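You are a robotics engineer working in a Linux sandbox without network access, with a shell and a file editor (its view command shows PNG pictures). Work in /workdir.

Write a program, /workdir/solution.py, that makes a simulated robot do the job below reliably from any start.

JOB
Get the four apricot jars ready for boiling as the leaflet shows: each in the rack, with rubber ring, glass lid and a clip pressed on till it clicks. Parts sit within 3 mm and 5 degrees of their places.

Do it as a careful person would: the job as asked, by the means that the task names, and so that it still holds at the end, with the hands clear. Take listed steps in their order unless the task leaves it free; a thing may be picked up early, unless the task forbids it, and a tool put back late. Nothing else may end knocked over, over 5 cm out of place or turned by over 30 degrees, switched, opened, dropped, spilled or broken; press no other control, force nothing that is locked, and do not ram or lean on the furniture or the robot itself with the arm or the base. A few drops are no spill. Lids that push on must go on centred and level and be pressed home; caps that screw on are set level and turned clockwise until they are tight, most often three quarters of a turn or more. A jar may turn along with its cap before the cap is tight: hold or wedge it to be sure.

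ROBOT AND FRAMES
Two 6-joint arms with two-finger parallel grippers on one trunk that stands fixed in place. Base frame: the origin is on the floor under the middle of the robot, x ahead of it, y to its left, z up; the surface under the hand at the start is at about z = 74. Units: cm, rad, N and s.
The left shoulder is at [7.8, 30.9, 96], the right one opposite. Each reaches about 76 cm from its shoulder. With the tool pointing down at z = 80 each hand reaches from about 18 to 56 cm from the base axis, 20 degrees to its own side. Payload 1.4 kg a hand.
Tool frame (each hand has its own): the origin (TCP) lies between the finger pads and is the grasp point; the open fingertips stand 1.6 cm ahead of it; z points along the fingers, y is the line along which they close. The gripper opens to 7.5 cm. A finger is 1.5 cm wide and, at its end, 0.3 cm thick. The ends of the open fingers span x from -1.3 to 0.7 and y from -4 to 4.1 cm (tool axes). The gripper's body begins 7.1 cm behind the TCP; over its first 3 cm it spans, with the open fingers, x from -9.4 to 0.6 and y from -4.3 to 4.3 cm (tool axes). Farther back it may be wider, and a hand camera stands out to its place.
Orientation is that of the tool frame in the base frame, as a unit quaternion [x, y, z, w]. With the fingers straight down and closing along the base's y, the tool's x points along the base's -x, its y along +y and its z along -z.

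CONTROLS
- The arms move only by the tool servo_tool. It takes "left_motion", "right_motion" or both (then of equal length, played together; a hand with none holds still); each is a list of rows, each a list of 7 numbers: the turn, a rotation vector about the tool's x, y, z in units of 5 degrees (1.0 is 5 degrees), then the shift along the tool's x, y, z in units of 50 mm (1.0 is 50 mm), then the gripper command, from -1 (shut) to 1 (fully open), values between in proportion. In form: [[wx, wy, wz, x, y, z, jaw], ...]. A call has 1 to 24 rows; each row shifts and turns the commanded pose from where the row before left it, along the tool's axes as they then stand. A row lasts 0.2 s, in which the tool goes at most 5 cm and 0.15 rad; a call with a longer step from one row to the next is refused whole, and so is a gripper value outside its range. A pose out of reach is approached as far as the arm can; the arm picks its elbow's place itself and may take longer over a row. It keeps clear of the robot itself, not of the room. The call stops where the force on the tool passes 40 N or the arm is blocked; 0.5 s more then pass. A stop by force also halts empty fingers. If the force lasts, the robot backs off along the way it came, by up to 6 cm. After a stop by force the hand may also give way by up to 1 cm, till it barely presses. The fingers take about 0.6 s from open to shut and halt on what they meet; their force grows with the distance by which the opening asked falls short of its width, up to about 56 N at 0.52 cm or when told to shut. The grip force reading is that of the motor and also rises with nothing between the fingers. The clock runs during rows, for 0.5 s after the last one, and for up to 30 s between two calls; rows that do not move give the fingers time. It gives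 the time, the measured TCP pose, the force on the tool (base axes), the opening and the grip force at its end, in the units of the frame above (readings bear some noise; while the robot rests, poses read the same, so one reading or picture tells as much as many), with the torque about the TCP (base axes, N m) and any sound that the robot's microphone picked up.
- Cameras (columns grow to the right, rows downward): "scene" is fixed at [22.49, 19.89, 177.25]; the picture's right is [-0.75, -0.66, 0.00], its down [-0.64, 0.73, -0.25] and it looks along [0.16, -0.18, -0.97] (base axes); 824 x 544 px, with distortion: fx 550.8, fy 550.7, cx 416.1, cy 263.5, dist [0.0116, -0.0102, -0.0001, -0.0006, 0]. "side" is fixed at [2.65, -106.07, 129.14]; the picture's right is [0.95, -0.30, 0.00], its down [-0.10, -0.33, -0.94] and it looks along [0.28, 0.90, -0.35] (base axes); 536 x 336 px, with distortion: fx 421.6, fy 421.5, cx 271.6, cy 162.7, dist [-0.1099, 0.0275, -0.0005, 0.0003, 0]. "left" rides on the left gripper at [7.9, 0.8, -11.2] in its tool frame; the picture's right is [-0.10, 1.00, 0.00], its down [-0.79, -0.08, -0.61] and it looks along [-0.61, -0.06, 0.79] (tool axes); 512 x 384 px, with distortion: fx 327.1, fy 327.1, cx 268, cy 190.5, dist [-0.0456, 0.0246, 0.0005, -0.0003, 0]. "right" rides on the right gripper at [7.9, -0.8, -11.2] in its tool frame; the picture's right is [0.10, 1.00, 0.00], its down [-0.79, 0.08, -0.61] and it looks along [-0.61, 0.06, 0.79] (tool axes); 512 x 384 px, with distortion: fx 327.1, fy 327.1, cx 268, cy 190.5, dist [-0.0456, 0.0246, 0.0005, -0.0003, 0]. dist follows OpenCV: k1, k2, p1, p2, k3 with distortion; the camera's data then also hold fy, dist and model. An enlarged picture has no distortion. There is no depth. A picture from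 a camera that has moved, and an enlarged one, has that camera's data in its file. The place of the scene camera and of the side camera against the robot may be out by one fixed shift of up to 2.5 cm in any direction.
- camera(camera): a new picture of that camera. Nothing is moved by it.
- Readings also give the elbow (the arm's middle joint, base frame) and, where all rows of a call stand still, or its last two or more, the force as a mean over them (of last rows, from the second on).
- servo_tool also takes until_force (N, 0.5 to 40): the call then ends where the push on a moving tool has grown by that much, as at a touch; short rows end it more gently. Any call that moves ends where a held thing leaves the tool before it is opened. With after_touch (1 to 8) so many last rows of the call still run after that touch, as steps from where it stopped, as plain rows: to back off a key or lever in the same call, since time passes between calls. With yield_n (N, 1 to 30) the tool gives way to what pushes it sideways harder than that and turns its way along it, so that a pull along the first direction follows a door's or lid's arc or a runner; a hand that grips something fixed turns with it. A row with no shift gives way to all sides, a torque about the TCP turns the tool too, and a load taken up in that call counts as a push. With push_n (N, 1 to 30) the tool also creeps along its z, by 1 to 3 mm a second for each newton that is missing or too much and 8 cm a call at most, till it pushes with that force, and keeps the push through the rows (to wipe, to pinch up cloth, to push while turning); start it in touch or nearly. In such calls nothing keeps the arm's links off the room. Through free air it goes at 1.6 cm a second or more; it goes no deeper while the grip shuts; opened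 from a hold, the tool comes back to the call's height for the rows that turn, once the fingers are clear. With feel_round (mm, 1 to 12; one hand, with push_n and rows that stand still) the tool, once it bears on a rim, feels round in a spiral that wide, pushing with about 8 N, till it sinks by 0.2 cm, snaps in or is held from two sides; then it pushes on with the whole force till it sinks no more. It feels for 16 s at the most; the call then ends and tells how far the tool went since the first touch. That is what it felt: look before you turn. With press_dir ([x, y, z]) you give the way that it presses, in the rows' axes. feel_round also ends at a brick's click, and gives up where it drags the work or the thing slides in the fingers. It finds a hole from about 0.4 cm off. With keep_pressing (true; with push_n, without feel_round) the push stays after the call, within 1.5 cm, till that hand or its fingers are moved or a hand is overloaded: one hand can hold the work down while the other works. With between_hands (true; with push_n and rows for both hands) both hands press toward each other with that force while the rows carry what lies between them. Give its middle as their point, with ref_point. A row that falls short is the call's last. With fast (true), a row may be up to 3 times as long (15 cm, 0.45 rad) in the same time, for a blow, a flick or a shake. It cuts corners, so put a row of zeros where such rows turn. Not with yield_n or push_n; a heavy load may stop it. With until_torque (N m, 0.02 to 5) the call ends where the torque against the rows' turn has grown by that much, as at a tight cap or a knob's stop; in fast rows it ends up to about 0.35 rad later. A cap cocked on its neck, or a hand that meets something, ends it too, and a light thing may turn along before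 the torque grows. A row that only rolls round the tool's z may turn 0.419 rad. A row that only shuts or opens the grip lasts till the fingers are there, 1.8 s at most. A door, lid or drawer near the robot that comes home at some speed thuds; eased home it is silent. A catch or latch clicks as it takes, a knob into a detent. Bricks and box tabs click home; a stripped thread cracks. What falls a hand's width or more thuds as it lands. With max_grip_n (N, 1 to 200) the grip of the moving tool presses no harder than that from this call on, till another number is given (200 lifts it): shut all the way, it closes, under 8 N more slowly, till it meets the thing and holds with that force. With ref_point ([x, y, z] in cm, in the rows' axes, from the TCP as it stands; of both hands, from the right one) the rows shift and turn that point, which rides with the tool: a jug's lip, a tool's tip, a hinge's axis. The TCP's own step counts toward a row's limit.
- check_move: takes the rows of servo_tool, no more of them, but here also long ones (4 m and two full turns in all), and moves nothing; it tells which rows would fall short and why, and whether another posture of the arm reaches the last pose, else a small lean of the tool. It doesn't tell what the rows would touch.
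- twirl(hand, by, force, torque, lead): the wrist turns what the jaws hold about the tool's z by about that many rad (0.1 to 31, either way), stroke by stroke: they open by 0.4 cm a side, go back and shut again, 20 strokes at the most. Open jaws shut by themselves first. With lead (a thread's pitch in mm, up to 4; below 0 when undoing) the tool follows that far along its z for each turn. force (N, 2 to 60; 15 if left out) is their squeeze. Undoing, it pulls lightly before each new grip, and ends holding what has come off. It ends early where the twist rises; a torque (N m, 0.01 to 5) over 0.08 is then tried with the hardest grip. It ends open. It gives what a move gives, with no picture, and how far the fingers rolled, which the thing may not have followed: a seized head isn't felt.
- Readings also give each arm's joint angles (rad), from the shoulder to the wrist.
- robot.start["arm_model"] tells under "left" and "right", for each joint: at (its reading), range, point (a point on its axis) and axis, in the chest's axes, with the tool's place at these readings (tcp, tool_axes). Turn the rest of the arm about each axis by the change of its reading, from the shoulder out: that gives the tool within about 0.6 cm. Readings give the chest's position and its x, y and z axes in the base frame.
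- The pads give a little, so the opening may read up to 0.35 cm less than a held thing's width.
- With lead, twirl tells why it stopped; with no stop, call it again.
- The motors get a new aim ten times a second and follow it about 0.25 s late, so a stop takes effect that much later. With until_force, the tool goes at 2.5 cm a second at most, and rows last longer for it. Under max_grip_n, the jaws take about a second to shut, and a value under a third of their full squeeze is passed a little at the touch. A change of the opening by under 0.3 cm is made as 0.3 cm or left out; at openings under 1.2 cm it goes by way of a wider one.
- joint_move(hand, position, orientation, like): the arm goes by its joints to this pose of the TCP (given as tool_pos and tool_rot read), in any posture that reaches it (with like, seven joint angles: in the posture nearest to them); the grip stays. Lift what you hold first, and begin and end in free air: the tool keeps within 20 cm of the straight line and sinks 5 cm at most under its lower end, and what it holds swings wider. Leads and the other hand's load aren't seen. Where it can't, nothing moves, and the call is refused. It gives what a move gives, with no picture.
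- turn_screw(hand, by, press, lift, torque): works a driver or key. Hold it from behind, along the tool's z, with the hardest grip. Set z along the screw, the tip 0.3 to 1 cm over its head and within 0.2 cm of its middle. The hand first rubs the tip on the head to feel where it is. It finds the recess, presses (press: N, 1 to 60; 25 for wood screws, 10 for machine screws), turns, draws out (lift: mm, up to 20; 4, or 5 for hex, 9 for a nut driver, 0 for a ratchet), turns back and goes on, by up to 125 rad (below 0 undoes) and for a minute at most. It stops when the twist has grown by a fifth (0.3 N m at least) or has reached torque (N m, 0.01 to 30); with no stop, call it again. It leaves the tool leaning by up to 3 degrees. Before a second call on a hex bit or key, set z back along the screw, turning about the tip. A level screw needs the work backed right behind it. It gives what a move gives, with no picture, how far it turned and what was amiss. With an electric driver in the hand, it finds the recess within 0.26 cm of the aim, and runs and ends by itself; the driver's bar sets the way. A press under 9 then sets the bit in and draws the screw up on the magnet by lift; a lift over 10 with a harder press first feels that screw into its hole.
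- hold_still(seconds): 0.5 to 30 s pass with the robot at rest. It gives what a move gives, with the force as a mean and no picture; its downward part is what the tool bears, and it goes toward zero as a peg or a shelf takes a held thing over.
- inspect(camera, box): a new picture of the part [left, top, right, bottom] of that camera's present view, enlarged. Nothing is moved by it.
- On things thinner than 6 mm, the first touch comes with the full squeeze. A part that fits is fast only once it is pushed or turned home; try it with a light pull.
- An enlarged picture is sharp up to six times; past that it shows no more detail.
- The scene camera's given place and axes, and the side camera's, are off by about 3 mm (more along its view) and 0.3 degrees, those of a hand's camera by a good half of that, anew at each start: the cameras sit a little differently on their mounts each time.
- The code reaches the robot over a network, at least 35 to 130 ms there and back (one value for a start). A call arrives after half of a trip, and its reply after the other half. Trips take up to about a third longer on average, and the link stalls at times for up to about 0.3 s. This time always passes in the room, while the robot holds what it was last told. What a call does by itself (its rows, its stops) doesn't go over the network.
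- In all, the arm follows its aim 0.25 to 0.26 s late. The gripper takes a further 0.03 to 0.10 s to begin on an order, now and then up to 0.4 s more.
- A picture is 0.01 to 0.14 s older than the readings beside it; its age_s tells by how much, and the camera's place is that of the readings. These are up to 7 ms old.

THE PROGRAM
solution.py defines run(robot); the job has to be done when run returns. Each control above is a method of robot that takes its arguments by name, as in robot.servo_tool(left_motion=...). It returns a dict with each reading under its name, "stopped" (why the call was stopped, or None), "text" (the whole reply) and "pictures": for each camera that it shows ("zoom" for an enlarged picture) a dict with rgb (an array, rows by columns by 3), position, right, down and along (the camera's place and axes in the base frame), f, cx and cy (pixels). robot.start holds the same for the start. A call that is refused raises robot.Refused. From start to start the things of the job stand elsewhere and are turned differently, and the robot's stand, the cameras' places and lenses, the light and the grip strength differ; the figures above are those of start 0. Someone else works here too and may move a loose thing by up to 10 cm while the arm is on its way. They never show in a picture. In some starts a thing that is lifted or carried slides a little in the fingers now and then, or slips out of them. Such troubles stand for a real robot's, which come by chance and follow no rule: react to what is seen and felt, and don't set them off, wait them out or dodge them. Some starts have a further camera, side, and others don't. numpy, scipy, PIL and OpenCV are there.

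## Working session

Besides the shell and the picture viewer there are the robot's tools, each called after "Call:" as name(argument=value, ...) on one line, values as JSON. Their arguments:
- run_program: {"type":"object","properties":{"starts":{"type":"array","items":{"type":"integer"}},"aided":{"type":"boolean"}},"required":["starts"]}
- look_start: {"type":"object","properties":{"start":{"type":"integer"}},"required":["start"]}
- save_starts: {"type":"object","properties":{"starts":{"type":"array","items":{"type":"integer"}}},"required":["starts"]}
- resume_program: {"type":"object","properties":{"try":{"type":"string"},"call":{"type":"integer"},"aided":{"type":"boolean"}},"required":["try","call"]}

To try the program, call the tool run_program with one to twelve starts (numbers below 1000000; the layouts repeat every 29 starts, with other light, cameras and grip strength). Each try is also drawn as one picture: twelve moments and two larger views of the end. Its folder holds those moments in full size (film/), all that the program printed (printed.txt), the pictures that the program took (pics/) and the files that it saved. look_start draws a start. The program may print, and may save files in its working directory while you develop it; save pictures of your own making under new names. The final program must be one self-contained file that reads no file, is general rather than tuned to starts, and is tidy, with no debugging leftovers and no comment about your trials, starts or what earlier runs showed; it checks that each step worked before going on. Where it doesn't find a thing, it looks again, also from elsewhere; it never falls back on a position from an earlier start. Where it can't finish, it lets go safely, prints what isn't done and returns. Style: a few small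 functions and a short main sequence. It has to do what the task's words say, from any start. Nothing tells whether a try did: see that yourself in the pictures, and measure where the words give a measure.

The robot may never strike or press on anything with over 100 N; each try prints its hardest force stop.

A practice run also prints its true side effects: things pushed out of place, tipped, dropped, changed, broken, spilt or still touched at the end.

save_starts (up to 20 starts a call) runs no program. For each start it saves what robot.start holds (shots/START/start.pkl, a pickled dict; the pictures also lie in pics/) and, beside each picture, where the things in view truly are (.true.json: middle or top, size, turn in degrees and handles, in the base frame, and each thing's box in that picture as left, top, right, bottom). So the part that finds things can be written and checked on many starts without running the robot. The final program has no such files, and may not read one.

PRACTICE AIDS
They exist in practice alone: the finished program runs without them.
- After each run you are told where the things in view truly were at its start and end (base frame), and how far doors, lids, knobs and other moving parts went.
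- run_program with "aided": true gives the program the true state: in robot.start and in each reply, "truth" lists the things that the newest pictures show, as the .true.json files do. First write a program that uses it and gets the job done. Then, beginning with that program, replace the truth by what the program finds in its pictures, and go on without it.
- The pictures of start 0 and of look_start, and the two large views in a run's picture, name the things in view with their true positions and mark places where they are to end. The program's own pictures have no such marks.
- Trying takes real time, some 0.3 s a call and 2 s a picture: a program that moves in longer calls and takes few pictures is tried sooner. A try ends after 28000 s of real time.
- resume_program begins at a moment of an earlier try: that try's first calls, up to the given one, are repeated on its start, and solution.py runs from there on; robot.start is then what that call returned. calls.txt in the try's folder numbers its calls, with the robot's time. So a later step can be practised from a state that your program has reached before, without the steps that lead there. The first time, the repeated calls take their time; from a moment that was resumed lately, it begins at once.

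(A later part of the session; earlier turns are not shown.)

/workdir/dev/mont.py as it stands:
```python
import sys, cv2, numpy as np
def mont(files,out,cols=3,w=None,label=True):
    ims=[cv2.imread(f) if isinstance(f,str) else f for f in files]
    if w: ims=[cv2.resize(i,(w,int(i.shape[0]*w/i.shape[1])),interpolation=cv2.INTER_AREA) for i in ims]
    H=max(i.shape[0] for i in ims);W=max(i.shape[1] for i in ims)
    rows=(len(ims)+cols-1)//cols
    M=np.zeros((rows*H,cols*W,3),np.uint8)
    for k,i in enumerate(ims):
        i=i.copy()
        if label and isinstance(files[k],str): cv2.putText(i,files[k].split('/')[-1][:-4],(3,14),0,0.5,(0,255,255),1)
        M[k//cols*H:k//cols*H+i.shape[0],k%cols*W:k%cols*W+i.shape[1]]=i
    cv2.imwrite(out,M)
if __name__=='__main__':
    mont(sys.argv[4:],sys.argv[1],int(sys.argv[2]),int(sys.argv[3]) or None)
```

```bash
cd /workdir && cat src/p3_arm.py src/p4_room.py src/p5_see.py
```

```text
# ---------------------------------------------------------------- the arms

SHOULDER_OUT, UPPER_ARM, FOREARM, WRIST = 2.0, 26.4, np.array([-6.0, 0, 24.5]), 7.4
HAND = np.array([4.4, 0, 16.63])
LOWEST = np.array([-2.4, -1.45, 0.45, -1.47, -1.47, -2.0])
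HIGHEST = np.array([2.4, 1.98, 2.95, 1.47, 1.47, 2.0])
FRICTION = np.array([0.005, 0.026, 0.019, 0.016, 0.014, 0.012])
BREAKAWAY = np.array([0.015, 0.03, 0.035, 0, 0, 0])
STROKE = [1, 3, 4, 5]
OPEN = 7.5
# Expected size of the errors: joint zeros, sag, backlash, place of the arm, turn and shift of the hand.
ERROR_SIZE = np.r_[[0.02, 0.04, 0.04, 0.05, 0.05, 0.05], [0.01] * 5, [0.002] * 6, [1.5, 1.5, 0.7], [0.01] * 3, [0.15] * 3]


def forward(u, base):
    R = rot(Z * u[0])
    p = base + R @ X * SHOULDER_OUT
    for angle, link in zip(u[1:4], (Z * UPPER_ARM, FOREARM, Z * WRIST)):
        R = R @ rot(Y * angle)
        p = p + R @ link
    R = R @ rot(X * u[4]) @ rot(Z * u[5])
    return pose(R, p + R @ HAND)


def inverse(T, base):
    """Joint angles for a tool pose, or None if it is too far."""
    w = T[:3, 3] - T[:3, :3] @ HAND - base
    swing = heading(w)
    R = rot(-Z * swing) @ T[:3, :3]
    pitch = np.arctan2(R[0, 2], R[2, 2]) % (2 * np.pi)
    r, z = np.hypot(*w[:2]) - SHOULDER_OUT - WRIST * np.sin(pitch), w[2] - WRIST * np.cos(pitch)
    fore = norm(FOREARM)
    bend = (r * r + z * z - UPPER_ARM ** 2 - fore ** 2) / (2 * UPPER_ARM * fore)
    if abs(bend) > 1:
        return None
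    shoulder = np.arctan2(r, z) - np.arctan2(fore * np.sqrt(1 - bend ** 2), UPPER_ARM + fore * bend)
    elbow = np.arccos(bend) - np.arctan2(FOREARM[0], FOREARM[2])
    return np.array([swing, shoulder, elbow, pitch - shoulder - elbow,
                     -np.arcsin(np.clip(R[1, 2], -1, 1)), np.arctan2(R[1, 0], R[1, 1])])


def bending(u, slack, error):
    """How far the links stand from the motors' angles."""
    upper, fore, hand = np.sin(np.cumsum(u[1:4]) - [0, 0.24, 0])
    sideways = np.sin(u[4]) * np.cos(u[1:4].sum())
    sag = error[6:11]
    return (error[:6] + error[11:17] * slack
            + [0, sag[0] * (upper - 0.5) + sag[1] * (fore - 1), sag[2] * (fore - 1), sag[3] * hand, sag[4] * sideways, 0])


class Arm:
    """One arm. Its poses are true poses in the room, not the motors' readings."""

    def __init__(self, robot, side):
        self.robot, self.side = robot, side
        self.base = np.array(robot.start["chest position"]) + robot.start["arm_model"][side]["point"][0]
        self.base[2] = robot.start["chest position"][2]
        self.error = np.zeros(len(ERROR_SIZE))
        self.sightings = []
        self.way, self.slack, self.lead = np.zeros(6), np.zeros(6), {1: FRICTION, -1: -FRICTION}
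        self.asked = OPEN
        self.take(robot.start)
        self.command = self.read
        self.wide = View(robot.start["pictures"][side])
        self.mount = inv(self.read) @ self.wide.given

    def take(self, reply):
        self.reply = reply
        self.read = pose(Rotation.from_quat(reply[self.side + "_tool_rot"]).as_matrix(), reply[self.side + "_tool_pos"])
        self.u = inverse(self.read, self.base)
        if self.u is None:
            sign = 1 if self.side == "right" else -1
            angles = np.delete(reply[self.side + "_joint angles"], 2) - np.eye(6)[4] * np.pi / 2
            self.u = angles * [sign, 1, 1, 1, sign, sign]
        self.width = reply[self.side + "_width"]

    def model(self, u, slack, error):
        return forward(u + bending(u, slack, error), self.base + error[17:20]) @ pose(rot(error[20:23]), error[23:26])

    @property
    def T(self):
        return self.model(self.u, self.slack, self.error)

    def solve(self, T, margin=0.0):
        """Motor angles that put the tool at T, or None."""
        error = self.error
        u = inverse(T @ inv(pose(rot(error[20:23]), error[23:26])), self.base + error[17:20])
        if u is None:
            return None
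        u = u - bending(u - error[:6], self.slack, error)
        return u if (u > LOWEST + margin).all() and (u < HIGHEST - margin).all() else None

    def learn(self, camera, weight):
        """Refit the arm's errors to one more sighting of its camera's true pose."""
        spread = inv(weight) + np.diag([0.0015] * 3 + [0.06] * 3) ** 2
        self.sightings.append((self.u, self.slack, inv(camera), np.linalg.cholesky(inv(spread)).T))

        def errors(error):
            gaps = [(root, seen @ self.model(u, slack, error) @ self.mount) for u, slack, seen, root in self.sightings]
            return np.concatenate([error / ERROR_SIZE] + [
                root @ np.r_[cv2.Rodrigues(gap[:3, :3])[0].ravel(), gap[:3, 3]] for root, gap in gaps])

        self.error = least_squares(errors, self.error, x_scale=ERROR_SIZE, max_nfev=6).x

    def look(self, points=None):
        """A picture from the hand's camera, enlarged on the given points."""
        self.wide.T = self.T @ self.mount
        if points is None:
            return View(self.robot.camera(camera=self.side)["pictures"][self.side], self.wide.T)
        return View(self.robot.inspect(camera=self.side, box=self.wide.box(points))["pictures"]["zoom"], self.wide.T)

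    def line(self, start, goal, speed):
        """Joint angles along a straight line that starts and ends gently."""
        A, B = forward(start, self.base), forward(goal, self.base)
        spin = (goal[0] - goal[5]) - (start[0] - start[5])
        spin += wrap(heading(B[:3, 1]) - heading(A[:3, 1]) - spin) if abs(A[2, 1]) + abs(B[2, 1]) < 0.7 else 0
        level = pose(rot(-Z * spin) @ B[:3, :3], B[:3, 3])
        length = max(norm(B[:3, 3] - A[:3, 3]), 36 * np.hypot(spin, norm(rotvec(inv(A) @ level))))
        count = int(1.3 * length / speed) + 2
        steps = np.arange(1, count + 1) / count
        steps -= 0.8 * np.sin(2 * np.pi * steps) / (2 * np.pi) * min(1.0, 4 / count + 0.3)
        path = []
        for t in steps:
            T = between(A, level, t)
            path.append(inverse(pose(rot(Z * spin * t) @ T[:3, :3], T[:3, 3]), self.base))
        if any(u is None or (u < np.minimum(LOWEST, start) - 0.04).any() or (u > np.maximum(HIGHEST, start) + 0.04).any()
               for u in path):
            return [start + t * (goal - start) for t in steps]
        return path

    def send(self, poses, **options):
        """Lead the commanded pose through poses; returns why the robot stopped, if it did."""
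        jaw = 2 * self.asked / OPEN - 1
        rows = []
        for goal in poses:
            start, step = self.command, inv(self.command) @ goal
            parts = int(max(norm(step[:3, 3]) / 4.8, norm(rotvec(step)) / 0.145)) + 1
            for k in range(parts):
                T = between(start, goal, (k + 1) / parts)
                step, self.command = inv(self.command) @ T, T
                rows.append([float(v) for v in (*rotvec(step) / (5 * DEG), *step[:3, 3] / 5, jaw)])
        for k in range(0, len(rows), 24):
            self.take(self.robot.servo_tool(**{self.side + "_motion": rows[k:k + 24]}, **options))
            if self.reply["stopped"]:
                self.command = self.read
                return self.reply["stopped"]
        return None

    def follow(self, path, **options):
        """Run along joint angles, adding to each command what the joint's friction takes away."""
        start, last, way, run, poses = self.u, self.u, self.way, np.zeros(6), []
        for u in path:
            step = np.where(np.abs(u - last) > 0.0007, u - last, 0)
            run = np.where(step * way < 0, 0, run) + np.abs(step)
            way, last = np.where(step == 0, way, np.sign(step)), last + step
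            command = last + (self.lead[1] * (1 + way) + self.lead[-1] * (1 - way)) / 2
            command[2] = max(command[2], 0.3)
            poses.append(forward(command, self.base))
        stopped = self.send(poses + poses[-1:], **options)
        self.slack = np.where((np.abs(self.u - start) > 0.002) | (run > 0.02), way, self.slack)
        self.way = way * [1, 0, 0, 1, 1, 1]
        if not stopped and not options:
            for side in (1, -1):
                lesson = (way == side) * (run > BREAKAWAY) * 0.7 * np.clip(last - self.u, -0.02, 0.02)
                self.lead[side] = np.clip(self.lead[side] + lesson, side * FRICTION - 0.03, side * FRICTION + 0.03)
        return stopped

    def path(self, goals, speed=3.5):
        """Joint angles along straight lines through the goals (speed in cm a row)."""
        path = [self.u]
        for T in goals:
            u = self.solve(T, -0.04)
            if u is None:
                raise Trouble("the %s hand cannot reach %s" % (self.side, T[:3, 3].round(1)))
            path += self.line(path[-1], u, speed)
        return path[1:]

    def go(self, *goals, speed=3.5, **options):
        return self.follow(self.path(goals, speed), **options)

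    def bend(self, start, T, point, joints):
        """Angles that bring a point of the hand to its place at T by the given joints alone."""
        u, level = start.copy(), [1, 1, 1 in joints]
        for _ in range(3):
            slack = np.where(np.abs(u - start) > 0.002, np.sign(u - start), self.slack)

            def gap(u):
                now = self.model(u, slack, self.error)
                return np.r_[(apply(T, point) - apply(now, point)) * level,
                             cv2.Rodrigues(T[:3, :3] @ now[:3, :3].T)[0].ravel() * [1, 1, 5]]

            J = np.array([gap(u) - gap(u + np.eye(6)[j] * 1e-4) for j in joints]).T / 1e-4
            u[joints] += np.linalg.lstsq(J, gap(u), rcond=None)[0]
        return u

    def above(self, T, point, height):
        """The pose from which a stroke of that height ends at T."""
        u = self.solve(T, -0.04)
        if u is None:
            raise Trouble("the %s hand cannot reach %s" % (self.side, T[:3, 3].round(1)))
        return self.model(self.bend(u, shift(Z * height) @ T, point, STROKE), self.slack, self.error)

    def stroke(self, T, point=(0, 0, 0), speed=1.0, **options):
        """A short, exact way up or down. The elbow sticks and slips in small moves, so it stays put."""
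        goal = self.bend(self.u, T, point, STROKE)
        count = int(norm(self.miss(T, point)) / speed) + 1
        return self.follow([self.u + (goal - self.u) * (k + 1) / count for k in range(count)], **options)

    def trim(self, T, point=(0, 0, 0), within=0.07, tries=4):
        """Take out what is left of the level miss with the wrist alone."""
        for _ in range(tries):
            if norm(self.miss(T, point)[:2]) < within and abs(rotvec(T @ inv(self.T))[2]) < 1.0 * DEG:
                break
            self.follow([self.bend(self.u, T, point, STROKE[1:])])

    def miss(self, T, point=(0, 0, 0)):
        return apply(T, point) - apply(self.T, point)

    def jaws(self, width, force=200, rows=1):
        self.asked = float(np.clip(width, 0, OPEN))
        self.send([self.command] * rows, max_grip_n=force)

    def resync(self):
        """In free air: command the present pose outright, so that the command is known again."""
        self.take(self.robot.joint_move(hand=self.side, position=self.command[:3, 3].tolist(),
                                        orientation=Rotation.from_matrix(self.command[:3, :3]).as_quat().tolist()))


# ---------------------------------------------------------------- the things and the room they leave

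def circle(radius, z, count=48):
    angles = np.arange(count) * 2 * np.pi / count
    return np.c_[radius * np.cos(angles), radius * np.sin(angles), np.full(count, z)]


def polyline(corners, step):
    """Middles and spans of short pieces of a line through the corners."""
    points, spans = [], []
    for a, b in zip(corners, corners[1:]):
        count = max(1, round(norm(b - a) / step))
        points += [a + (b - a) * (k + 0.5) / count for k in range(count)]
        spans += [(b - a) / count] * count
    return np.array(points), np.array(spans)


# A jar's origin is at its foot, a ring's and a lid's in the middle, a clip's where it bears on the lid.
# A clip's x runs from leg to leg and its y across the strip.
RIM, JAR_TOP, RING_HOLE, PEG, STRIP = 2.9, 8.4, 2.35, 2.07, 0.8
CLIP = np.array([(0.62, 0, 0), (1.44, 0, 0.76), (2.47, 0, 0.76), (3.19, 0, 0.16), (3.19, 0, -1.82), (3.05, 0, -2.13), (3.33, 0, -2.5)])
CLIP = np.r_[CLIP[::-1] * [-1, 1, 1], CLIP]
SHAPE = {
    "jar": np.concatenate([circle(RIM, z, 20) for z in np.linspace(0, 7.5, 7)] + [circle(r, JAR_TOP, 16) for r in (1.2, 2.3)]),
    "ring": np.r_[circle(RIM, 0.15, 24), circle(RIM, -0.15, 24)],
    "lid": np.r_[circle(RIM, 0.6, 24), circle(RIM, -0.6, 24), circle(1.5, 0.6, 12)],
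    "clip": np.concatenate([polyline(CLIP + Y * y, 0.6)[0] for y in (-STRIP, STRIP)]),
}
SEAT = {"jar": 0.0, "ring": 7.65, "lid": 8.4, "clip": 9.1}
RACK_SHAPE = np.concatenate([circle(3.4, 3.0, 20) + holder for holder in HOLDERS] + [
    polyline(np.array([(x, -3, 4.0), (x, 3, 4.0)]), 0.7)[0] for x in (-11.8, 11.8)])
TRUNK = np.array([(15.5, y, z) for y in np.arange(-45, 45, 1.5) for z in (84, 86, 88, 90)])
# Boxes (low and high corner) round the hand, mirrored in y; those of the fingers count from their inner faces.
FINGER_BOXES = np.array([[(-1.2, 0, 0), (0.7, 0.5, 1.57)], [(-2.6, 0, -1.5), (0.8, 0.8, 0)],
                         [(-4.3, 0, -3.5), (0.8, 1.6, -1.5)], [(-7, 0, -7), (0.8, 2.3, -3.5)]])
BODY_BOXES = np.array([[(-9.4, 0, -10), (0.8, 4.8, -7)], [(-8, 0, -14), (-0.8, 3.6, -10)],
                       [(-13, 0, -26), (3, 8, -14)], [(0, 0, -13), (9.6, 2.3, -9.6)]])
CUBE = np.array(list(itertools.product((-1, 1), repeat=3)))


class Thing:
    def __init__(self, kind, T, score=0.0):
        self.kind, self.T, self.score = kind, T, score

    @property
    def points(self):
        return apply(self.T, SHAPE[self.kind])

    @property
    def middle(self):
        return self.points.mean(0)

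    @property
    def tilt(self):
        return np.arccos(np.clip(self.T[2, 2], -1, 1))


def clearance(T, opening, obstacles):
    """Least distance from the fingers and from the rest of the hand at T to the obstacle points."""
    near = (obstacles - T[:3, 3]) @ T[:3, :3]
    near = near[norm(near - [-2, 0, -10], axis=1) < 24]
    near[:, 1] = np.abs(near[:, 1])
    boxes = np.r_[FINGER_BOXES + Y * opening / 2, BODY_BOXES]
    outside = np.maximum(boxes[:, :1] - near, near - boxes[:, 1:])
    gaps = (norm(np.maximum(outside, 0), axis=2) + np.minimum(outside.max(2), 0)).min(1, initial=9)
    up = T[2, :3]
    lowest = T[2, 3] + np.minimum(BODY_BOXES[:, 0] * up, BODY_BOXES[:, 1] * up)[:, [0, 2]].sum(1) - BODY_BOXES[:, 1, 1] * abs(up[1])
    return gaps[:4].min(), min(gaps[4:].min(), lowest.min() - MAT)


# ---------------------------------------------------------------- fitting outlines to pictures

# Round edges: radius, height, and which way the two faces beside the edge look (0: seen through glass).
ROUND_EDGES = {
    "jar": [(1.96, 8.4, 0, 0), (1.96, 6.5, 0, 0), (RIM, 7.5, 1, 1), (RIM, 7.0, 1, -1), (2.4, 6.2, 1, 0), (2.8, 0.1, 1, -1)],
    "ring": [(RIM, 0.15, 1, 1), (RIM, -0.15, 1, -1), (RING_HOLE, 0.15, -1, 1), (RING_HOLE, -0.15, -1, -1)],
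    "lid": [(RIM, 0.6, 1, 1), (RIM, -0.6, 1, -1), (2.3, 0.6, 0, 0), (2.4, 0.2, 0, 0), (0.78, 0.65, 0, 0)],
}
WALLS = {"jar": [(2.8, 0.4, 6.3), (2.4, 0.5, 6.2)], "ring": [], "lid": [(RIM, -0.5, 0.5)]}
# Cylinders (radius, low, high) whose outlines run just inside and just outside a thing's colour.
PAINT = {"jar": [(2.0, 1.0, 5.8), (2.9, -0.1, 6.8)], "ring": [(2.62, 0.05, 0.1), (3.25, -0.2, 0.2)],
         "lid": [(2.5, 0.3, 0.6), (3.3, -0.6, 0.6)]}
EDGE_LENGTH = {"jar": 60, "ring": 50, "lid": 50, "clip": 30}
CLIP_EDGES = [np.concatenate(part) for part in zip(*[polyline(CLIP + Y * y, 0.35) for y in (-STRIP, STRIP)],
                                                   *[polyline([fold - Y * STRIP, fold + Y * STRIP], 0.55) for fold in CLIP])]
RANDOM = np.random.default_rng(0)


def ramp(value, low, high):
    return np.clip((value - low) / (high - low), 0, 1)


def tint(rgb, kind, white):
    """How much each pixel has the colour of that kind of thing, from 0 to 1."""
    r, g, b = np.moveaxis(np.log(cv2.GaussianBlur(np.float32(rgb), (0, 0), 0.8) + 8) - np.float32(white), -1, 0)
    if kind == "jar":
        return ramp(r - b, 0.3, 0.6) * ramp(r - g, 0.1, 0.25) * ramp(g - b - 0.35 * (r - g), -0.02, 0.1)
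    if kind == "ring":
        return ramp(r - g, 0.35, 0.6) * ramp(g - b - 0.35 * (r - g), 0.05, -0.08)
    if kind == "lid":
        return ramp(g - (r + b) / 2, 0.06, 0.12) * ramp(g - b, -0.05, 0.03) * ramp(g - b, 0.45, 0.3) * ramp(g - r, 0.0, 0.08)
    if kind == "mat":
        return ramp(b - r, 0.3, 0.45) * ramp(b - g, 0.08, 0.16)
    return np.zeros_like(r)


def edges(rgb):
    """Sharp edges as vectors at twice their angle, faint ones nearly as long as strong ones."""
    logs = cv2.GaussianBlur(np.log(np.float32(rgb) + 20), (0, 0), 0.9)
    gx, gy = [cv2.Sobel(logs, cv2.CV_32F, *order) for order in ((1, 0), (0, 1))]
    field = cv2.GaussianBlur(np.dstack([(gy * gy - gx * gx).sum(2), -2 * (gx * gy).sum(2)]), (0, 0), 0.8)
    energy = norm(field, axis=2)
    floor = 4 * np.median(energy) + 1e-4
    strength = np.sqrt(energy)
    crest = np.maximum(strength - cv2.GaussianBlur(cv2.erode(strength, np.ones((7, 7))), (0, 0), 2) - 0.5 * np.sqrt(floor), 0)
    return field * (crest / (cv2.dilate(strength, np.ones((5, 5))) + np.sqrt(floor)) * 1.3 / (energy + 1e-9))[..., None]


def arc(eye, radius, z, side, face, rule=np.logical_or):
    points, out = circle(radius, z, int(14 * radius) + 4), circle(1, 0, int(14 * radius) + 4)
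    seen = rule(side * ((eye - points) * out).sum(1) >= 0, face * (eye[2] - z) > 0)
    return points[seen], np.cross(Z, out[seen]) * 2 * np.pi * radius / len(points)


def flanks(eye, radius, low, high):
    """The two straight lines in the outline of a cylinder."""
    if norm(eye[:2]) < 1.2 * radius:
        return []
    feet = [rot(Z * (heading(eye) + sign * np.arccos(radius / norm(eye[:2])))) @ X * radius for sign in (1, -1)]
    return [polyline([foot + Z * low, foot + Z * high], 0.45) for foot in feet]


def outline(kind, eye):
    """Short pieces (middles and spans) of the edges seen from an eye, in the thing's own frame."""
    if kind == "clip":
        return CLIP_EDGES
    lines = [arc(eye, *edge) for edge in ROUND_EDGES[kind]] + [line for wall in WALLS[kind] for line in flanks(eye, *wall)]
    return [np.concatenate(part) for part in zip(*lines)]


def marks(view, kind, T):
    """Points of a thing at T with what the picture should hold there: two edge terms and the colour."""
    eye = apply(inv(T), view.T[:3, 3])
    points, spans = outline(kind, eye)
    flat, ends = [view.project(apply(T, p)) @ [1, 1j] / view.scale(T[:3, 3]) for p in (points, points + spans)]
    length, way = np.abs(ends - flat), np.exp(1j * np.angle(ends - flat))
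    apart = np.complex64((flat - flat[:, None]) / way[:, None])
    overlap = np.exp(-0.5 * ((apart.real / 0.3) ** 2 + (apart.imag / 0.1) ** 2)) @ length / (0.3 * np.sqrt(2 * np.pi))
    terms = way ** 2 * length / np.maximum(overlap, 1) / EDGE_LENGTH[kind]
    terms = np.c_[terms.real, terms.imag, np.zeros(len(terms))]
    for (radius, low, high), weight in zip(PAINT.get(kind, ()), (0.25, -0.2)):
        lines = [arc(eye, radius, z, 1, face, np.logical_xor) for z, face in ((low, -1), (high, 1))] + flanks(eye, radius, low, high)
        paint = np.concatenate([line[0] for line in lines])
        points, terms = np.r_[points, paint], np.r_[terms, np.tile(Z * weight / len(paint), (len(paint), 1))]
    return points, np.float32(terms)


def features(view, kind, blur):
    """The picture's edges and colour, blurred by so many pixels."""
    if "edges" not in view.cache:
        view.cache["edges"] = edges(view.rgb)
    if kind not in view.cache:
        view.cache[kind] = tint(view.rgb, kind, view.white)
    blur = round(max(blur, 0.7), 1)
    if (kind, blur) not in view.cache:
        both = cv2.GaussianBlur(np.float32(np.dstack([view.cache["edges"], view.cache[kind]])), (0, 0), blur)
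        both[..., :2] = (both[..., :2] - 0.7 * cv2.blur(both[..., :2], (int(3 * blur + 6) * 2 + 1,) * 2)) * (1 + blur / 4)
        view.cache[kind, blur] = both
    return view.cache[kind, blur]


def fit(view, kind, T, spread, axes=np.eye(3), blurs=(0.12, 0.07, 0.035)):
    """The pose near T that suits the picture best. spread: how far it may be turned and shifted, in the given axes."""
    middle, spread = SHAPE[kind].mean(0), np.asarray(spread, float)
    centre, scale = apply(T, middle), view.scale(apply(T, middle))

    def poses(x):
        R = Rotation.from_rotvec(x[:, :3] @ axes.T).as_matrix() @ T[:3, :3]
        return R, centre + x[:, 3:] @ axes.T - R @ middle

    def rate(x, points, terms, blur):
        R, p = poses(x)
        pixels = np.float32(view.project(points @ R.transpose(0, 2, 1) + p[:, None]))
        found = cv2.remap(features(view, kind, blur * scale), pixels, None, cv2.INTER_LINEAR)
        return found.reshape(len(x), -1) @ terms.ravel() - 0.004 * ((x / spread) ** 2).sum(1)

    mean, found, ray = np.zeros(6), T, unit(centre - view.T[:3, 3]) @ axes
    for blur in blurs:
        model, weight = marks(view, kind, found), np.diag(1 / spread ** 2 + np.repeat([(1.8 / blur) ** 2, 0.05], 3))
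        weight[3:, 3:] += (np.eye(3) - np.outer(ray, ray) * (1 - (3.5 * scale / view.f) ** 2)) / (1.5 * blur) ** 2
        root = np.linalg.cholesky(inv(weight))
        for _ in range(5):
            x = mean + np.r_[np.zeros((1, 6)), RANDOM.standard_normal((99, 6))] @ root.T
            best = x[np.argsort(-rate(x, *model, blur))[:10]]
            moves, mean = best - mean, best.mean(0)
            root = np.linalg.cholesky(0.7 * moves.T @ moves / len(best) + 0.22 * root @ root.T)
        found = pose(*[part[0] for part in poses(mean[None])])
    return Thing(kind, found, rate(mean[None], *marks(view, kind, found), blurs[-1])[0])


def rests(kind):
    """The ways in which a thing can lie on a level top."""
    if kind == "clip":
        return ([rot(Z * yaw * DEG) @ rot(X * roll * DEG) for yaw in range(0, 360, 12) for roll in (68, 90, 112)]
                + [rot(Z * yaw * DEG) @ rot(X * roll * DEG) for yaw in range(0, 180, 12) for roll in (0, 180)])
    leaning = [rot(axis * 13 * DEG) for axis in circle(1, 0, 8)]
    return [np.eye(3)] + leaning + [rot(axis * np.pi / 2) for axis in circle(1, 0, 30) if kind == "jar"]


def resting(kind, R, spot):
    points = SHAPE[kind] @ R.T
    return pose(R, spot - np.r_[points.mean(0)[:2], points[:, 2].min()])


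def search(view, kind, guesses, within, spread, keep=8):
    """Slide each guessed pose over the picture by up to so many cm, then fit the best of them."""
    centre = apply(guesses[0], SHAPE[kind].mean(0))
    step = 0.16 * view.scale(centre)
    size, free = 41, int(within / 0.16)
    grid = np.stack(np.meshgrid(*[np.arange(-size - free, size + free + 1)] * 2), -1) * step + view.project(centre)
    patch = cv2.remap(features(view, kind, 1.1 * step), np.float32(grid), None, cv2.INTER_LINEAR)
    found = []
    for T in guesses:
        points, terms = marks(view, kind, T)
        cells = np.clip(np.round((view.project(apply(T, points)) - view.project(centre)) / step).astype(int), -size, size) + size
        template = np.zeros((2 * size + 1, 2 * size + 1, 3), np.float32)
        np.add.at(template, (cells[:, 1], cells[:, 0]), terms)
        _, score, _, place = cv2.minMaxLoc(cv2.matchTemplate(patch, template, cv2.TM_CCORR))
        middle = apply(T, SHAPE[kind].mean(0))
        found.append((score, shift(view.at_height(view.project(middle) + (np.array(place) - free) * step, middle[2])[0] - middle) @ T))
    found.sort(key=lambda f: -f[0])
    rough = sorted((fit(view, kind, T, spread, blurs=(0.12, 0.07)) for _, T in found[:keep]), key=lambda thing: -thing.score)
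    return max((fit(view, kind, thing.T, spread, blurs=(0.06, 0.035)) for thing in rough[:2]), key=lambda thing: thing.score)
```

```bash
cd /workdir && cat dev/lib.py dev/exp.py dev/c1.py dev/d1.py dev/d2.py
```

```text
import glob,pickle,time,sys,os
for f in sorted(glob.glob('/workdir/src/p*.py')): exec(compile(open(f).read(),f,'exec'))
np.set_printoptions(precision=2,suppress=True,linewidth=170)
sys.path.insert(0,'/workdir/dev')
from mont import mont
from t1 import truth
def load(f): return pickle.load(open(f,'rb'))
import json
def view(f):
    d=json.load(open(f+'.json')); d['rgb']=cv2.imread(f+'.png')[...,::-1].copy(); return View(d)
def save(f,rgb): cv2.imwrite(f,np.ascontiguousarray(rgb[...,::-1]))
from lib import *
class W: pass
w=W()
def log(*a):
    with open('log.txt','a') as f: print(*a,file=f)
class Count:
    def __init__(s,r,n=0): s.r=r; s.n=n; s.start=r.start; s.Refused=r.Refused
    def __getattr__(s,k):
        f=getattr(s.r,k)
        def g(**kw):
            out=f(**kw); s.n+=1; s.last=out
            t=out.get('text','')
            for word in ('click','thud','crack'):
                if word in t: log('   SOUND',s.n,[l for l in t.split('\n') if word in l])
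            if out.get('stopped'): log('   STOP',s.n,out['stopped'])
            return out
        return g
def checkpoint(name):
    r=w.robot
    for a in w.arms.values(): a.robot=None
    w.robot=None; pickle.dump((w.__dict__,r.n),open(name+'.pkl','wb')); w.robot=r
    for a in w.arms.values(): a.robot=r
    log('CHECKPOINT',name,r.n)
def restore(robot,f):
    d,n=pickle.load(open(f,'rb')); w.__dict__.update(d); w.robot=Count(robot,n)
    for a in w.arms.values(): a.robot=w.robot
def park(a):
    g=1 if a.side=='left' else -1; a.go(aim(g*0.9,0.4,[26,58*g,98]))
def tr(name=None,near=None,cam='scene'):
    T=w.robot.camera(camera=cam)['truth']
    T=[dict(t,p=np.array(t['centre'])+w.off) for t in T if name is None or name==t['name'].split()[-1]]
    if near is not None: return min(T,key=lambda t:norm(t['p']-near))
    return T
def show(t): return '%s p%s yaw %s tilt %s z %s'%(t['name'],t['p'],t['yaw'],t['tilt'],t['foot_top_z'])
def snap(tag,p,r=5,cam='side'):
    if cam in w.arms: v=w.arms[cam].look(p+CUBE*r)
    else:
        if cam not in w.fixed: return
        v=View(w.robot.inspect(camera=cam,box=w.fixed[cam].box(p+CUBE*r))['pictures']['zoom'])
    save('s%03d_%s_%s.png'%(w.robot.n,tag,cam),v.rgb); return v
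def setup(robot,sides=('left','right')):
    w.robot=robot=Count(robot); w.arms={s:Arm(robot,s) for s in ('left','right')}
    for a in w.arms.values(): a.resync(); park(a)
    r=robot.camera(camera='scene'); wide=View(r['pictures']['scene']); m=rough_rack(wide)
    v=View(robot.inspect(camera='scene',box=wide.box(m+CUBE*[12,12,1]))['pictures']['zoom'])
    rack=fit_rack(v,m); dz=PLATE-rack[2,3]; rack[2,3]=PLATE; w.rack=rack; wide.T=shift(Z*dz)@wide.T
    t=[t for t in r['truth'] if 'rack' in t['name']][0]; w.off=np.r_[rack[:2,3]-t['centre'][:2],0]
    w.fixed={'scene':wide}
    if 'side' in robot.start['pictures']: w.fixed['side']=View(robot.start['pictures']['side'])
    log('rack',rack[:3,3],heading(rack[:3,0])/DEG,t['yaw'],w.off)
    for s in sides:
        a=w.arms[s]; h=heading(rack[:3,3]-a.base)
        for k,(dy,lean,dist,z) in enumerate([(0,0.1,2,96),(0.9,0.3,8,91),(-0.9,0.3,8,91),(0,0.6,14,90),(0,0.1,12,90),(0,0.4,4,90)]):
            T=aim(h+dy,lean,rack[:3,3]*[1,1,0]+rot(Z*(h+dy))@[-dist,0,z])
            if a.solve(T) is None: log('skip',s,k); continue
            a.go(T); v=a.look(); mt=match_holes(v,rack,0.2 if not a.sightings else 3)
            if mt is None: log(s,k,'none'); continue
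            C,Wt=camera_from_holes(v,rack,*mt); log(s,k,len(mt[0]),(C@inv(a.mount))[:3,3]-a.T[:3,3],rotvec(inv(a.T)@C@inv(a.mount))/DEG); a.learn(C,Wt)
        park(a)
def rep(a,tag,T,pt=(0,0,0)): log('  %-8s'%tag,'miss',a.miss(T,pt),rotvec(T@inv(a.T))/DEG,'F',a.reply[a.side+'_contact_force'],'w',a.width,a.reply[a.side+'_grasp_force'])
def hover(a,T,pt,h,high=96):
    H=a.above(T,pt,h); U=a.above(T,pt,h+3)
    up=[shift(Z*max(0,high-P[2,3]))@P for P in (a.T,U) if P[2,3]<high-1]
    a.go(*up,U); a.stroke(H,pt); a.trim(H,pt); rep(a,'hover',H,pt)
from exp import *
def things_true(robot):
    out={}
    v=w.fixed['scene']
    for c in [(45,38),(45,-18),(45,8)]:
        r=robot.inspect(camera='scene',box=v.box(np.r_[c,75]+CUBE*[22,14,1]))
        for t in r['truth']: out[(t['name'],tuple(t['centre']))]=dict(t,p=np.array(t['centre'])+w.off)
    return list(out.values())
def run(robot):
    setup(robot); robot=w.robot; D={'rack':w.rack,'wide':w.fixed['scene'],'off':w.off,'tiles':[],'hand':[]}
    wide=w.fixed['scene']; tt=things_true(robot); D['truth']=tt
    def sv(r):
        v=View(r['pictures']['zoom']); v.T=wide.T@inv(wide.given)@v.given; return v
    D['whole']=sv(robot.inspect(camera='scene',box=wide.box(np.array([52,10,75])+CUBE*[34,48,1])))
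    for t in tt:
        if 'rack' in t['name']: continue
        D['tiles'].append((t,sv(robot.inspect(camera='scene',box=wide.box(t['p']+CUBE*[7,7,1])))))
    obst=[TRUNK,apply(w.rack,RACK_SHAPE),np.array([(w.rack[0,3]+13+0.4*z,w.rack[1,3]+y,74+z) for y in range(-22,26,2) for z in range(0,30,2)])]
    for t in tt:
        if 'jar' in t['name']: obst.append(SHAPE['jar']+t['p']-Z*4.2)
    obst=np.concatenate(obst)
    for side in ('left','right'):
        a=w.arms[side]
        for t in sorted(tt,key=lambda t:t['p'][0]):
            k=t['name'].split()[-1]
            if k=='rack' or (k in('jar','ring'))!=(side=='left'): continue
            p=t['p']+Z*(8.5 if k=='jar' else 5.5); h=heading(p-a.base); best=None
            for dy in (0,-0.5,0.5,-1,1):
                for lean in np.arange(0.1,1.0,0.1):
                    T=aim(h+dy,lean,p)
                    if a.solve(T,0.08) is None or a.solve(shift(Z*4)@T) is None: continue
                    c=min(clearance(T,7.5,obst)); val=min(c,2.5)-lean-abs(dy)*0.3
                    if c>1 and (best is None or val>best[0]): best=(val,T)
            if best is None: log('no pose',k,p); continue
            T=best[1]
            try:
                up=[shift(Z*(90-P[2,3]))@P for P in (a.T,T) if P[2,3]<89 and k!='lid' and k!='clip']
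                a.go(*[u for u in up if a.solve(u) is not None],T)
            except Trouble as e: log(e); continue
            D['hand'].append((t,side,a.T,a.width,a.look(t['p']+CUBE*[4.5,4.5,4.5 if k=='jar' else 1.5])))
        a.go(shift(Z*4)@a.T); park(a)
        D[side]=[]
        for wd in (7.5,1.5):
            a.jaws(wd,rows=4); D[side].append((a.T,a.width,a.mount,a.look(apply(a.T,CUBE*[1,wd/2+1,1.5]))))
    def strip(v): v.picture={k:x for k,x in v.picture.items() if k!='rgb'}
    pickle.dump(D,open('data.pkl','wb'))
from lib import *
STARTS=[0,1,2,3,7,8,13,16,19,21,24,27]
def data(i): return load(f'/workdir/runs/025_start{i}/data.pkl')
def kind(t): return t['name'].split()[-1]
def bgr(v): return np.ascontiguousarray(v.rgb[...,::-1])
def lab(im,s): cv2.putText(im,s,(4,22),0,0.7,(0,255,255),2); return im
if __name__=='__main__':
    k,src,n=sys.argv[1],sys.argv[2],int(sys.argv[3]); ims=[]
    for i in STARTS:
        D=data(i)
        for e in D[src]:
            if kind(e[0])==k:
                im=bgr(e[-1])
                if src=='tiles':
                    c=e[-1].project(e[0]['p']).astype(int); r=int(5*e[-1].scale(e[0]['p'])); im=cv2.resize(cv2.getRectSubPix(im,(2*r,2*r),tuple(map(float,c))),(300,300))
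                ims.append(lab(im,'%d t%d z%.1f'%(i,e[0]['tilt'],e[0]['p'][2])))
    print(len(ims),e[-1].rgb.shape,e[-1].scale(e[0]['p']))
    mont(ims[::n],'/workdir/tmp/m.png',int(sys.argv[4]),int(sys.argv[5]))
from d1 import *
def whiteof(v,rack):
    P=v.plan(rack,8,4).reshape(-1,3).astype(float); P=P[(P.max(1)>40)&(P.max(1)<245)]
    l=np.log(P+8); return np.median(l-l.mean(1,keepdims=True),0)
def draw(v,th,im=None,col=(0,255,0)):
    im=bgr(v) if im is None else im
    p,_=outline(th.kind,apply(inv(th.T),v.T[:3,3]))
    for q in v.project(apply(th.T,p)): cv2.circle(im,tuple(int(c) for c in q*8),6,col,-1,cv2.LINE_AA,3)
    return im
def whites(i,D):
    W={'scene':whiteof(D['wide'],D['rack'])}
    for s in ('left','right'):
        f=[f[:-4] for f in sorted(glob.glob(f'/workdir/runs/025_start{i}/pics/*_{s}.png'))][1:]
        W[s]=whiteof(view(f[-1]),D['rack']) if f else W['scene']
    return W
def bbc(th):
    return apply(th.T,{'jar':Z*4.2,'clip':-Z*0.87}.get(th.kind,0*Z))
if __name__=='__main__':
    k,src=sys.argv[1:3]; ims=[]; rows=[]; t0=time.time()
    for i in STARTS:
        D=data(i); W=whites(i,D)
        for e in D[src]:
            t=e[0]
            if kind(t)!=k: continue
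            v=View(e[-1].picture,e[-1].T,W['scene' if src=='tiles' else e[1]])
            if not v.inside(v.project(t['p']+CUBE*2.2)).all() or (i,k,src)==(19,'jar','hand') or (i==24 and t['p'][0]<25 and t['p'][1]>20 and src=='tiles'): continue
            spot=np.r_[t['p'][:2]+RANDOM.uniform(-1,1,2),t['foot_top_z'][0]+RANDOM.uniform(-0.3,0.3)]
            th=search(v,k,[resting(k,R,spot) for R in rests(k)],2.5,[0.1,0.1,0.1,0.4,0.4,0.5 if src=='hand' else 0.15])
            d=bbc(th)-t['p']; rows.append((i,*d,th.tilt/DEG-t['tilt'],th.score,t['tilt']))
            im=draw(v,th); c=v.project(th.middle); r=int((6 if k=='jar' else 4.5)*v.scale(th.middle))
            ims.append(lab(cv2.resize(cv2.getRectSubPix(im,(2*r,2*r),tuple(map(float,c))),(300,300),interpolation=cv2.INTER_AREA),'%d s%.2f dt%.0f dz%.1f'%(i,th.score,rows[-1][4],d[2])))
    rows=np.array(rows); print(k,src,len(rows),'time',(time.time()-t0)/len(rows)); print(' med',np.median(rows[:,1:6],0),'sd',rows[:,1:6].std(0),'min score',np.sort(rows[:,5])[:4])
    e=np.abs(rows[:,4])/10+(norm(rows[:,1:4],axis=1) if src=='tiles' else 0); bad=np.argsort(-e)[:12]; print(rows[bad[:3]])
    mont([ims[b] for b in bad],f'/workdir/tmp/{k}_{src}.png',6)
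```

```bash
cd /workdir && cat dev/h1.py dev/mont.py; for f in dev/k1.py dev/k2.py dev/l1.py dev/l2.py dev/r5.py dev/m2.py; do echo "## $f"; cat $f; done; ls shots runs
```

```text
from exp import *
d,n=pickle.load(open('/workdir/runs/020_start5/pinched.pkl','rb'))
a,b=d['arms']['left'],d['arms']['right']; K=d['K']
print(K, a.base,b.base, d['top'], d['rack'])
res=[]
def marg(a,T):
    u=a.solve(T)
    return -1 if u is None else np.minimum(u-LOWEST,HIGHEST-u).min()
for flip in (1,-1):
  K=pose(np.array([[1,0,0],[0,0,flip],[0,-flip,0]]),(0.05,0,1.55))
  for s in (1,-1):
    Gt=pose(np.array([[0,s,0],[s,0,0],[0,0,-1]]).T,(0,0,-0.2))
    res=[]
    for x in (30,35,40,45):
      for y in (-20,-10,0,10):
        for z in (84,90):
          for yaw in np.arange(-180,180,15):
            for roll in (30,45,60):
              for lean in (-0.2,0,0.2):
                Tb=aim(yaw*DEG,lean,(x,y,z))@turn(X*flip*roll*DEG)
                C=Tb@K; Ta=C@Gt
                if Ta[2,2]>0: Tb=aim(yaw*DEG,lean,(x,y,z))@turn(-X*flip*roll*DEG); C=Tb@K; Ta=C@Gt
                m=min(marg(a,Ta),marg(b,Tb))
                if m>0: res.append((m,x,y,z,yaw,roll,lean,a.solve(Ta),b.solve(Tb),(inv(Ta)@Tb)[:3,2]))
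    res.sort(key=lambda r:-r[0]); print('flip',flip,'s',s,len(res))
    for r in res[:5]: print(np.round(r[0],2),*r[1:])
import sys, cv2, numpy as np
def mont(files,out,cols=3,w=None,label=True):
    ims=[cv2.imread(f) if isinstance(f,str) else f for f in files]
    if w: ims=[cv2.resize(i,(w,int(i.shape[0]*w/i.shape[1])),interpolation=cv2.INTER_AREA) for i in ims]
    H=max(i.shape[0] for i in ims);W=max(i.shape[1] for i in ims)
    rows=(len(ims)+cols-1)//cols
    M=np.zeros((rows*H,cols*W,3),np.uint8)
    for k,i in enumerate(ims):
        i=i.copy()
        if label and isinstance(files[k],str): cv2.putText(i,files[k].split('/')[-1][:-4],(3,14),0,0.5,(0,255,255),1)
        M[k//cols*H:k//cols*H+i.shape[0],k%cols*W:k%cols*W+i.shape[1]]=i
    cv2.imwrite(out,M)
if __name__=='__main__':
    mont(sys.argv[4:],sys.argv[1],int(sys.argv[2]),int(sys.argv[3]) or None)
## dev/k1.py
import pickle,sys; sys.path.insert(0,'dev')
from kin import *
np.set_printoptions(precision=3,suppress=True,linewidth=160)
for i in (0,5,19):
  s=pickle.load(open(f'shots/{i}/start.pkl','rb'))
  for side in('left','right'):
    k=Kin(s,side)
    q0=np.array([0,0,np.pi/2,np.pi/2,np.pi/2,0]); T,J=k.fk(q0,True)
    print(side,T[:3].ravel(), (np.linalg.inv(read(s,side))@campose(s['pictures'][side]))[:3].ravel(), s['pictures'][side]['f'])
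s=pickle.load(open(f'shots/0/start.pkl','rb'));k=Kin(s,'left')
print(J[3:].T)
print(k.fk([0.009, 0.476, 1.203, 1.475, 1.569, -0.044])[:3,3],'vs 40.4, 29.85, 98.83')
print(k.ik(pose(aim(0),[40,30,100])))
T=read(s,'left')@pose(p=[-10,0,0]); print(k.ik(T))
## dev/k2.py
import pickle,sys; sys.path.insert(0,'dev')
from kin import *
from scipy.optimize import least_squares
np.set_printoptions(precision=3,suppress=True,linewidth=160)
def fk(u,P,s):
    R=rot(Z,u[0]); p=np.array([P[0],-s*P[1],P[2]])+R@[P[3],0,0]
    R=R@rot(Y,u[1]); p=p+R@[0,0,P[4]]
    R=R@rot(Y,u[2]); p=p+R@[-P[5],0,P[6]]
    R=R@rot(Y,u[3]); p=p+R@[0,0,P[7]]
    R=R@rot(X,u[4])@rot(Z,u[5]); return pose(R,p+R@[P[8],0,P[9]])
st=pickle.load(open('shots/3/start.pkl','rb'))
for side,s in(('left',-1),('right',1)):
    k=Kin(st,side); Q=k.at+np.random.uniform(-1,1,(30,6))
    def f(P): return np.concatenate([(fk((q-[0,0,0,0,np.pi/2,0])*[s,1,1,1,s,s],P,s)-k.fk(q))[:3].ravel() for q in Q])
    r=least_squares(f,[6,30,96,2,26.4,6,24.5,7.4,4.4,16.6]); print(r.x,np.abs(r.fun).max())
## dev/l1.py
from lib import *
ims=[]
for i in (0,1,2,3,7,13,15,16,19,21,24,27):
    s=load(f'/workdir/shots/{i}/start.pkl'); v=View(s['pictures']['scene'])
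    T=truth(i); r=[t for t in T if 'rack' in t['name']][0]['centre']
    ring=np.mean([t['centre'] for t in T if 'ring' in t['name']],0)
    P=v.plan(shift((ring[0]+30,ring[1]-30,74)),(32,40),5)
    P=np.ascontiguousarray(P[...,::-1])
    for k in range(-30,31,10): cv2.line(P,(160+k*5,0),(160+k*5,400),(0,0,255),1); cv2.line(P,(0,200+k*5),(320,200+k*5),(0,0,255),1)
    cv2.putText(P,str(i),(5,20),0,0.7,(0,255,255),2); ims.append(P)
mont(ims,'/workdir/tmp/m.png',6)
s=load(f'/workdir/shots/0/start.pkl'); v=View(s['pictures']['scene'])
print(v.at_height([(197,342),(347,168)],74))
for z in (95,100,105,110): print(z,v.at_height([(52,230),(258,37)],z))
## dev/l2.py
from lib import *
s=load(f'/workdir/shots/5/start.pkl'); ims=[]
for side in ('left','right'):
    v=View(s['pictures'][side]); T=pose(Rotation.from_quat(s[side+'_tool_rot']).as_matrix(),s[side+'_tool_pos'])
    F=T@pose(np.array([Y,-Z,-X]).T,(0.65,0,-2))
    P=np.ascontiguousarray(v.plan(F,(8,5),45)[...,::-1]); P=cv2.convertScaleAbs(P,alpha=1.8)
    for k in range(-8,9): cv2.line(P,(360+k*45,0),(360+k*45,450),(0,0,255) if k else (0,255,0),1)
    for k in range(-5,6): cv2.line(P,(0,225+k*45),(720,225+k*45),(0,0,255) if k!=-2 else (0,255,0),1)
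    ims.append(P)
mont(ims,'/workdir/tmp/m.png',2)
print(s.keys())
## dev/r5.py
from lib import *
for i in (0,11,16):
    d=load(f'runs/005_start{i}/data.pkl'); s=load(f'shots/{i}/start.pkl'); t=time.time()
    m=rough_rack(View(s['pictures']['scene'])); print(m,time.time()-t)
    if m is None: m=np.r_[d['truth'][0]['centre'][:2],75]
    R=fit_rack(View(d['rack']),m); print(R[:3,3],heading(R[:3,0])/DEG,d['truth'][0],time.time()-t)
    print([ (lambda o:0 if o is None else len(o[0]))(match_holes(View(x[2]),R,1)) for x in d['shots']],time.time()-t)
for i in range(32):
    s=load(f'shots/{i}/start.pkl');m=rough_rack(View(s['pictures']['scene'])); t=[t for t in truth(i) if t['name']=='boiling rack'][0]
    print(i,None if m is None else (m-t['centre'])[:2],end='; ')
## dev/m2.py
import pickle, cv2, numpy as np, sys
sys.path.insert(0,'dev')
from mont import mont
def ortho(p,z=75,x0=10,x1=90,y0=-50,y1=70,s=4.4):
    X,Y=np.meshgrid(np.arange(x1,x0,-1/s),np.arange(y1,y0,-1/s),indexing='ij')
    P=np.stack([X,Y,np.full_like(X,z)],-1)-p['position']
    u=P@p['right']/(P@p['along']);v=P@p['down']/(P@p['along'])
    d=p['dist'];r2=u*u+v*v;k=1+d[0]*r2+d[1]*r2*r2
    return cv2.remap(p['rgb'][:,:,::-1],(u*k*p['f']+p['cx']).astype('f4'),(v*k*p['f']+p['cy']).astype('f4'),cv2.INTER_CUBIC)
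ims=[]
for i in range(29):
    s=pickle.load(open(f'shots/{i}/start.pkl','rb'))
    im=ortho(s['pictures']['scene'])
    cv2.putText(im,str(i),(5,25),0,0.9,(0,255,255),2)
    ims.append(im)
mont(ims[4:16],'tmp/a.png',3);mont(ims[16:29],'tmp/b.png',3)
runs:
003_start0
004_start0
005_start0
005_start11
005_start16
006_start0
006_start16
006_start27
007_start16
008_start4
009_start6
010_start6
011_start6
012_start6
013_start6
014_start6
015_start6
016_start4
016_start5
017_start5
018_start5
019_start5
020_start5
021_start5
022_start5
023_start5
024_start5
025_start0
025_start1
025_start13
025_start16
025_start19
025_start2
025_start21
025_start24
025_start27
025_start3
025_start7
025_start8
026_start27

shots:
0
1
10
11
12
13
14
15
16
17
18
19
2
20
21
22
23
24
25
26
27
28
29
3
30
31
4
5
6
7
8
9
```

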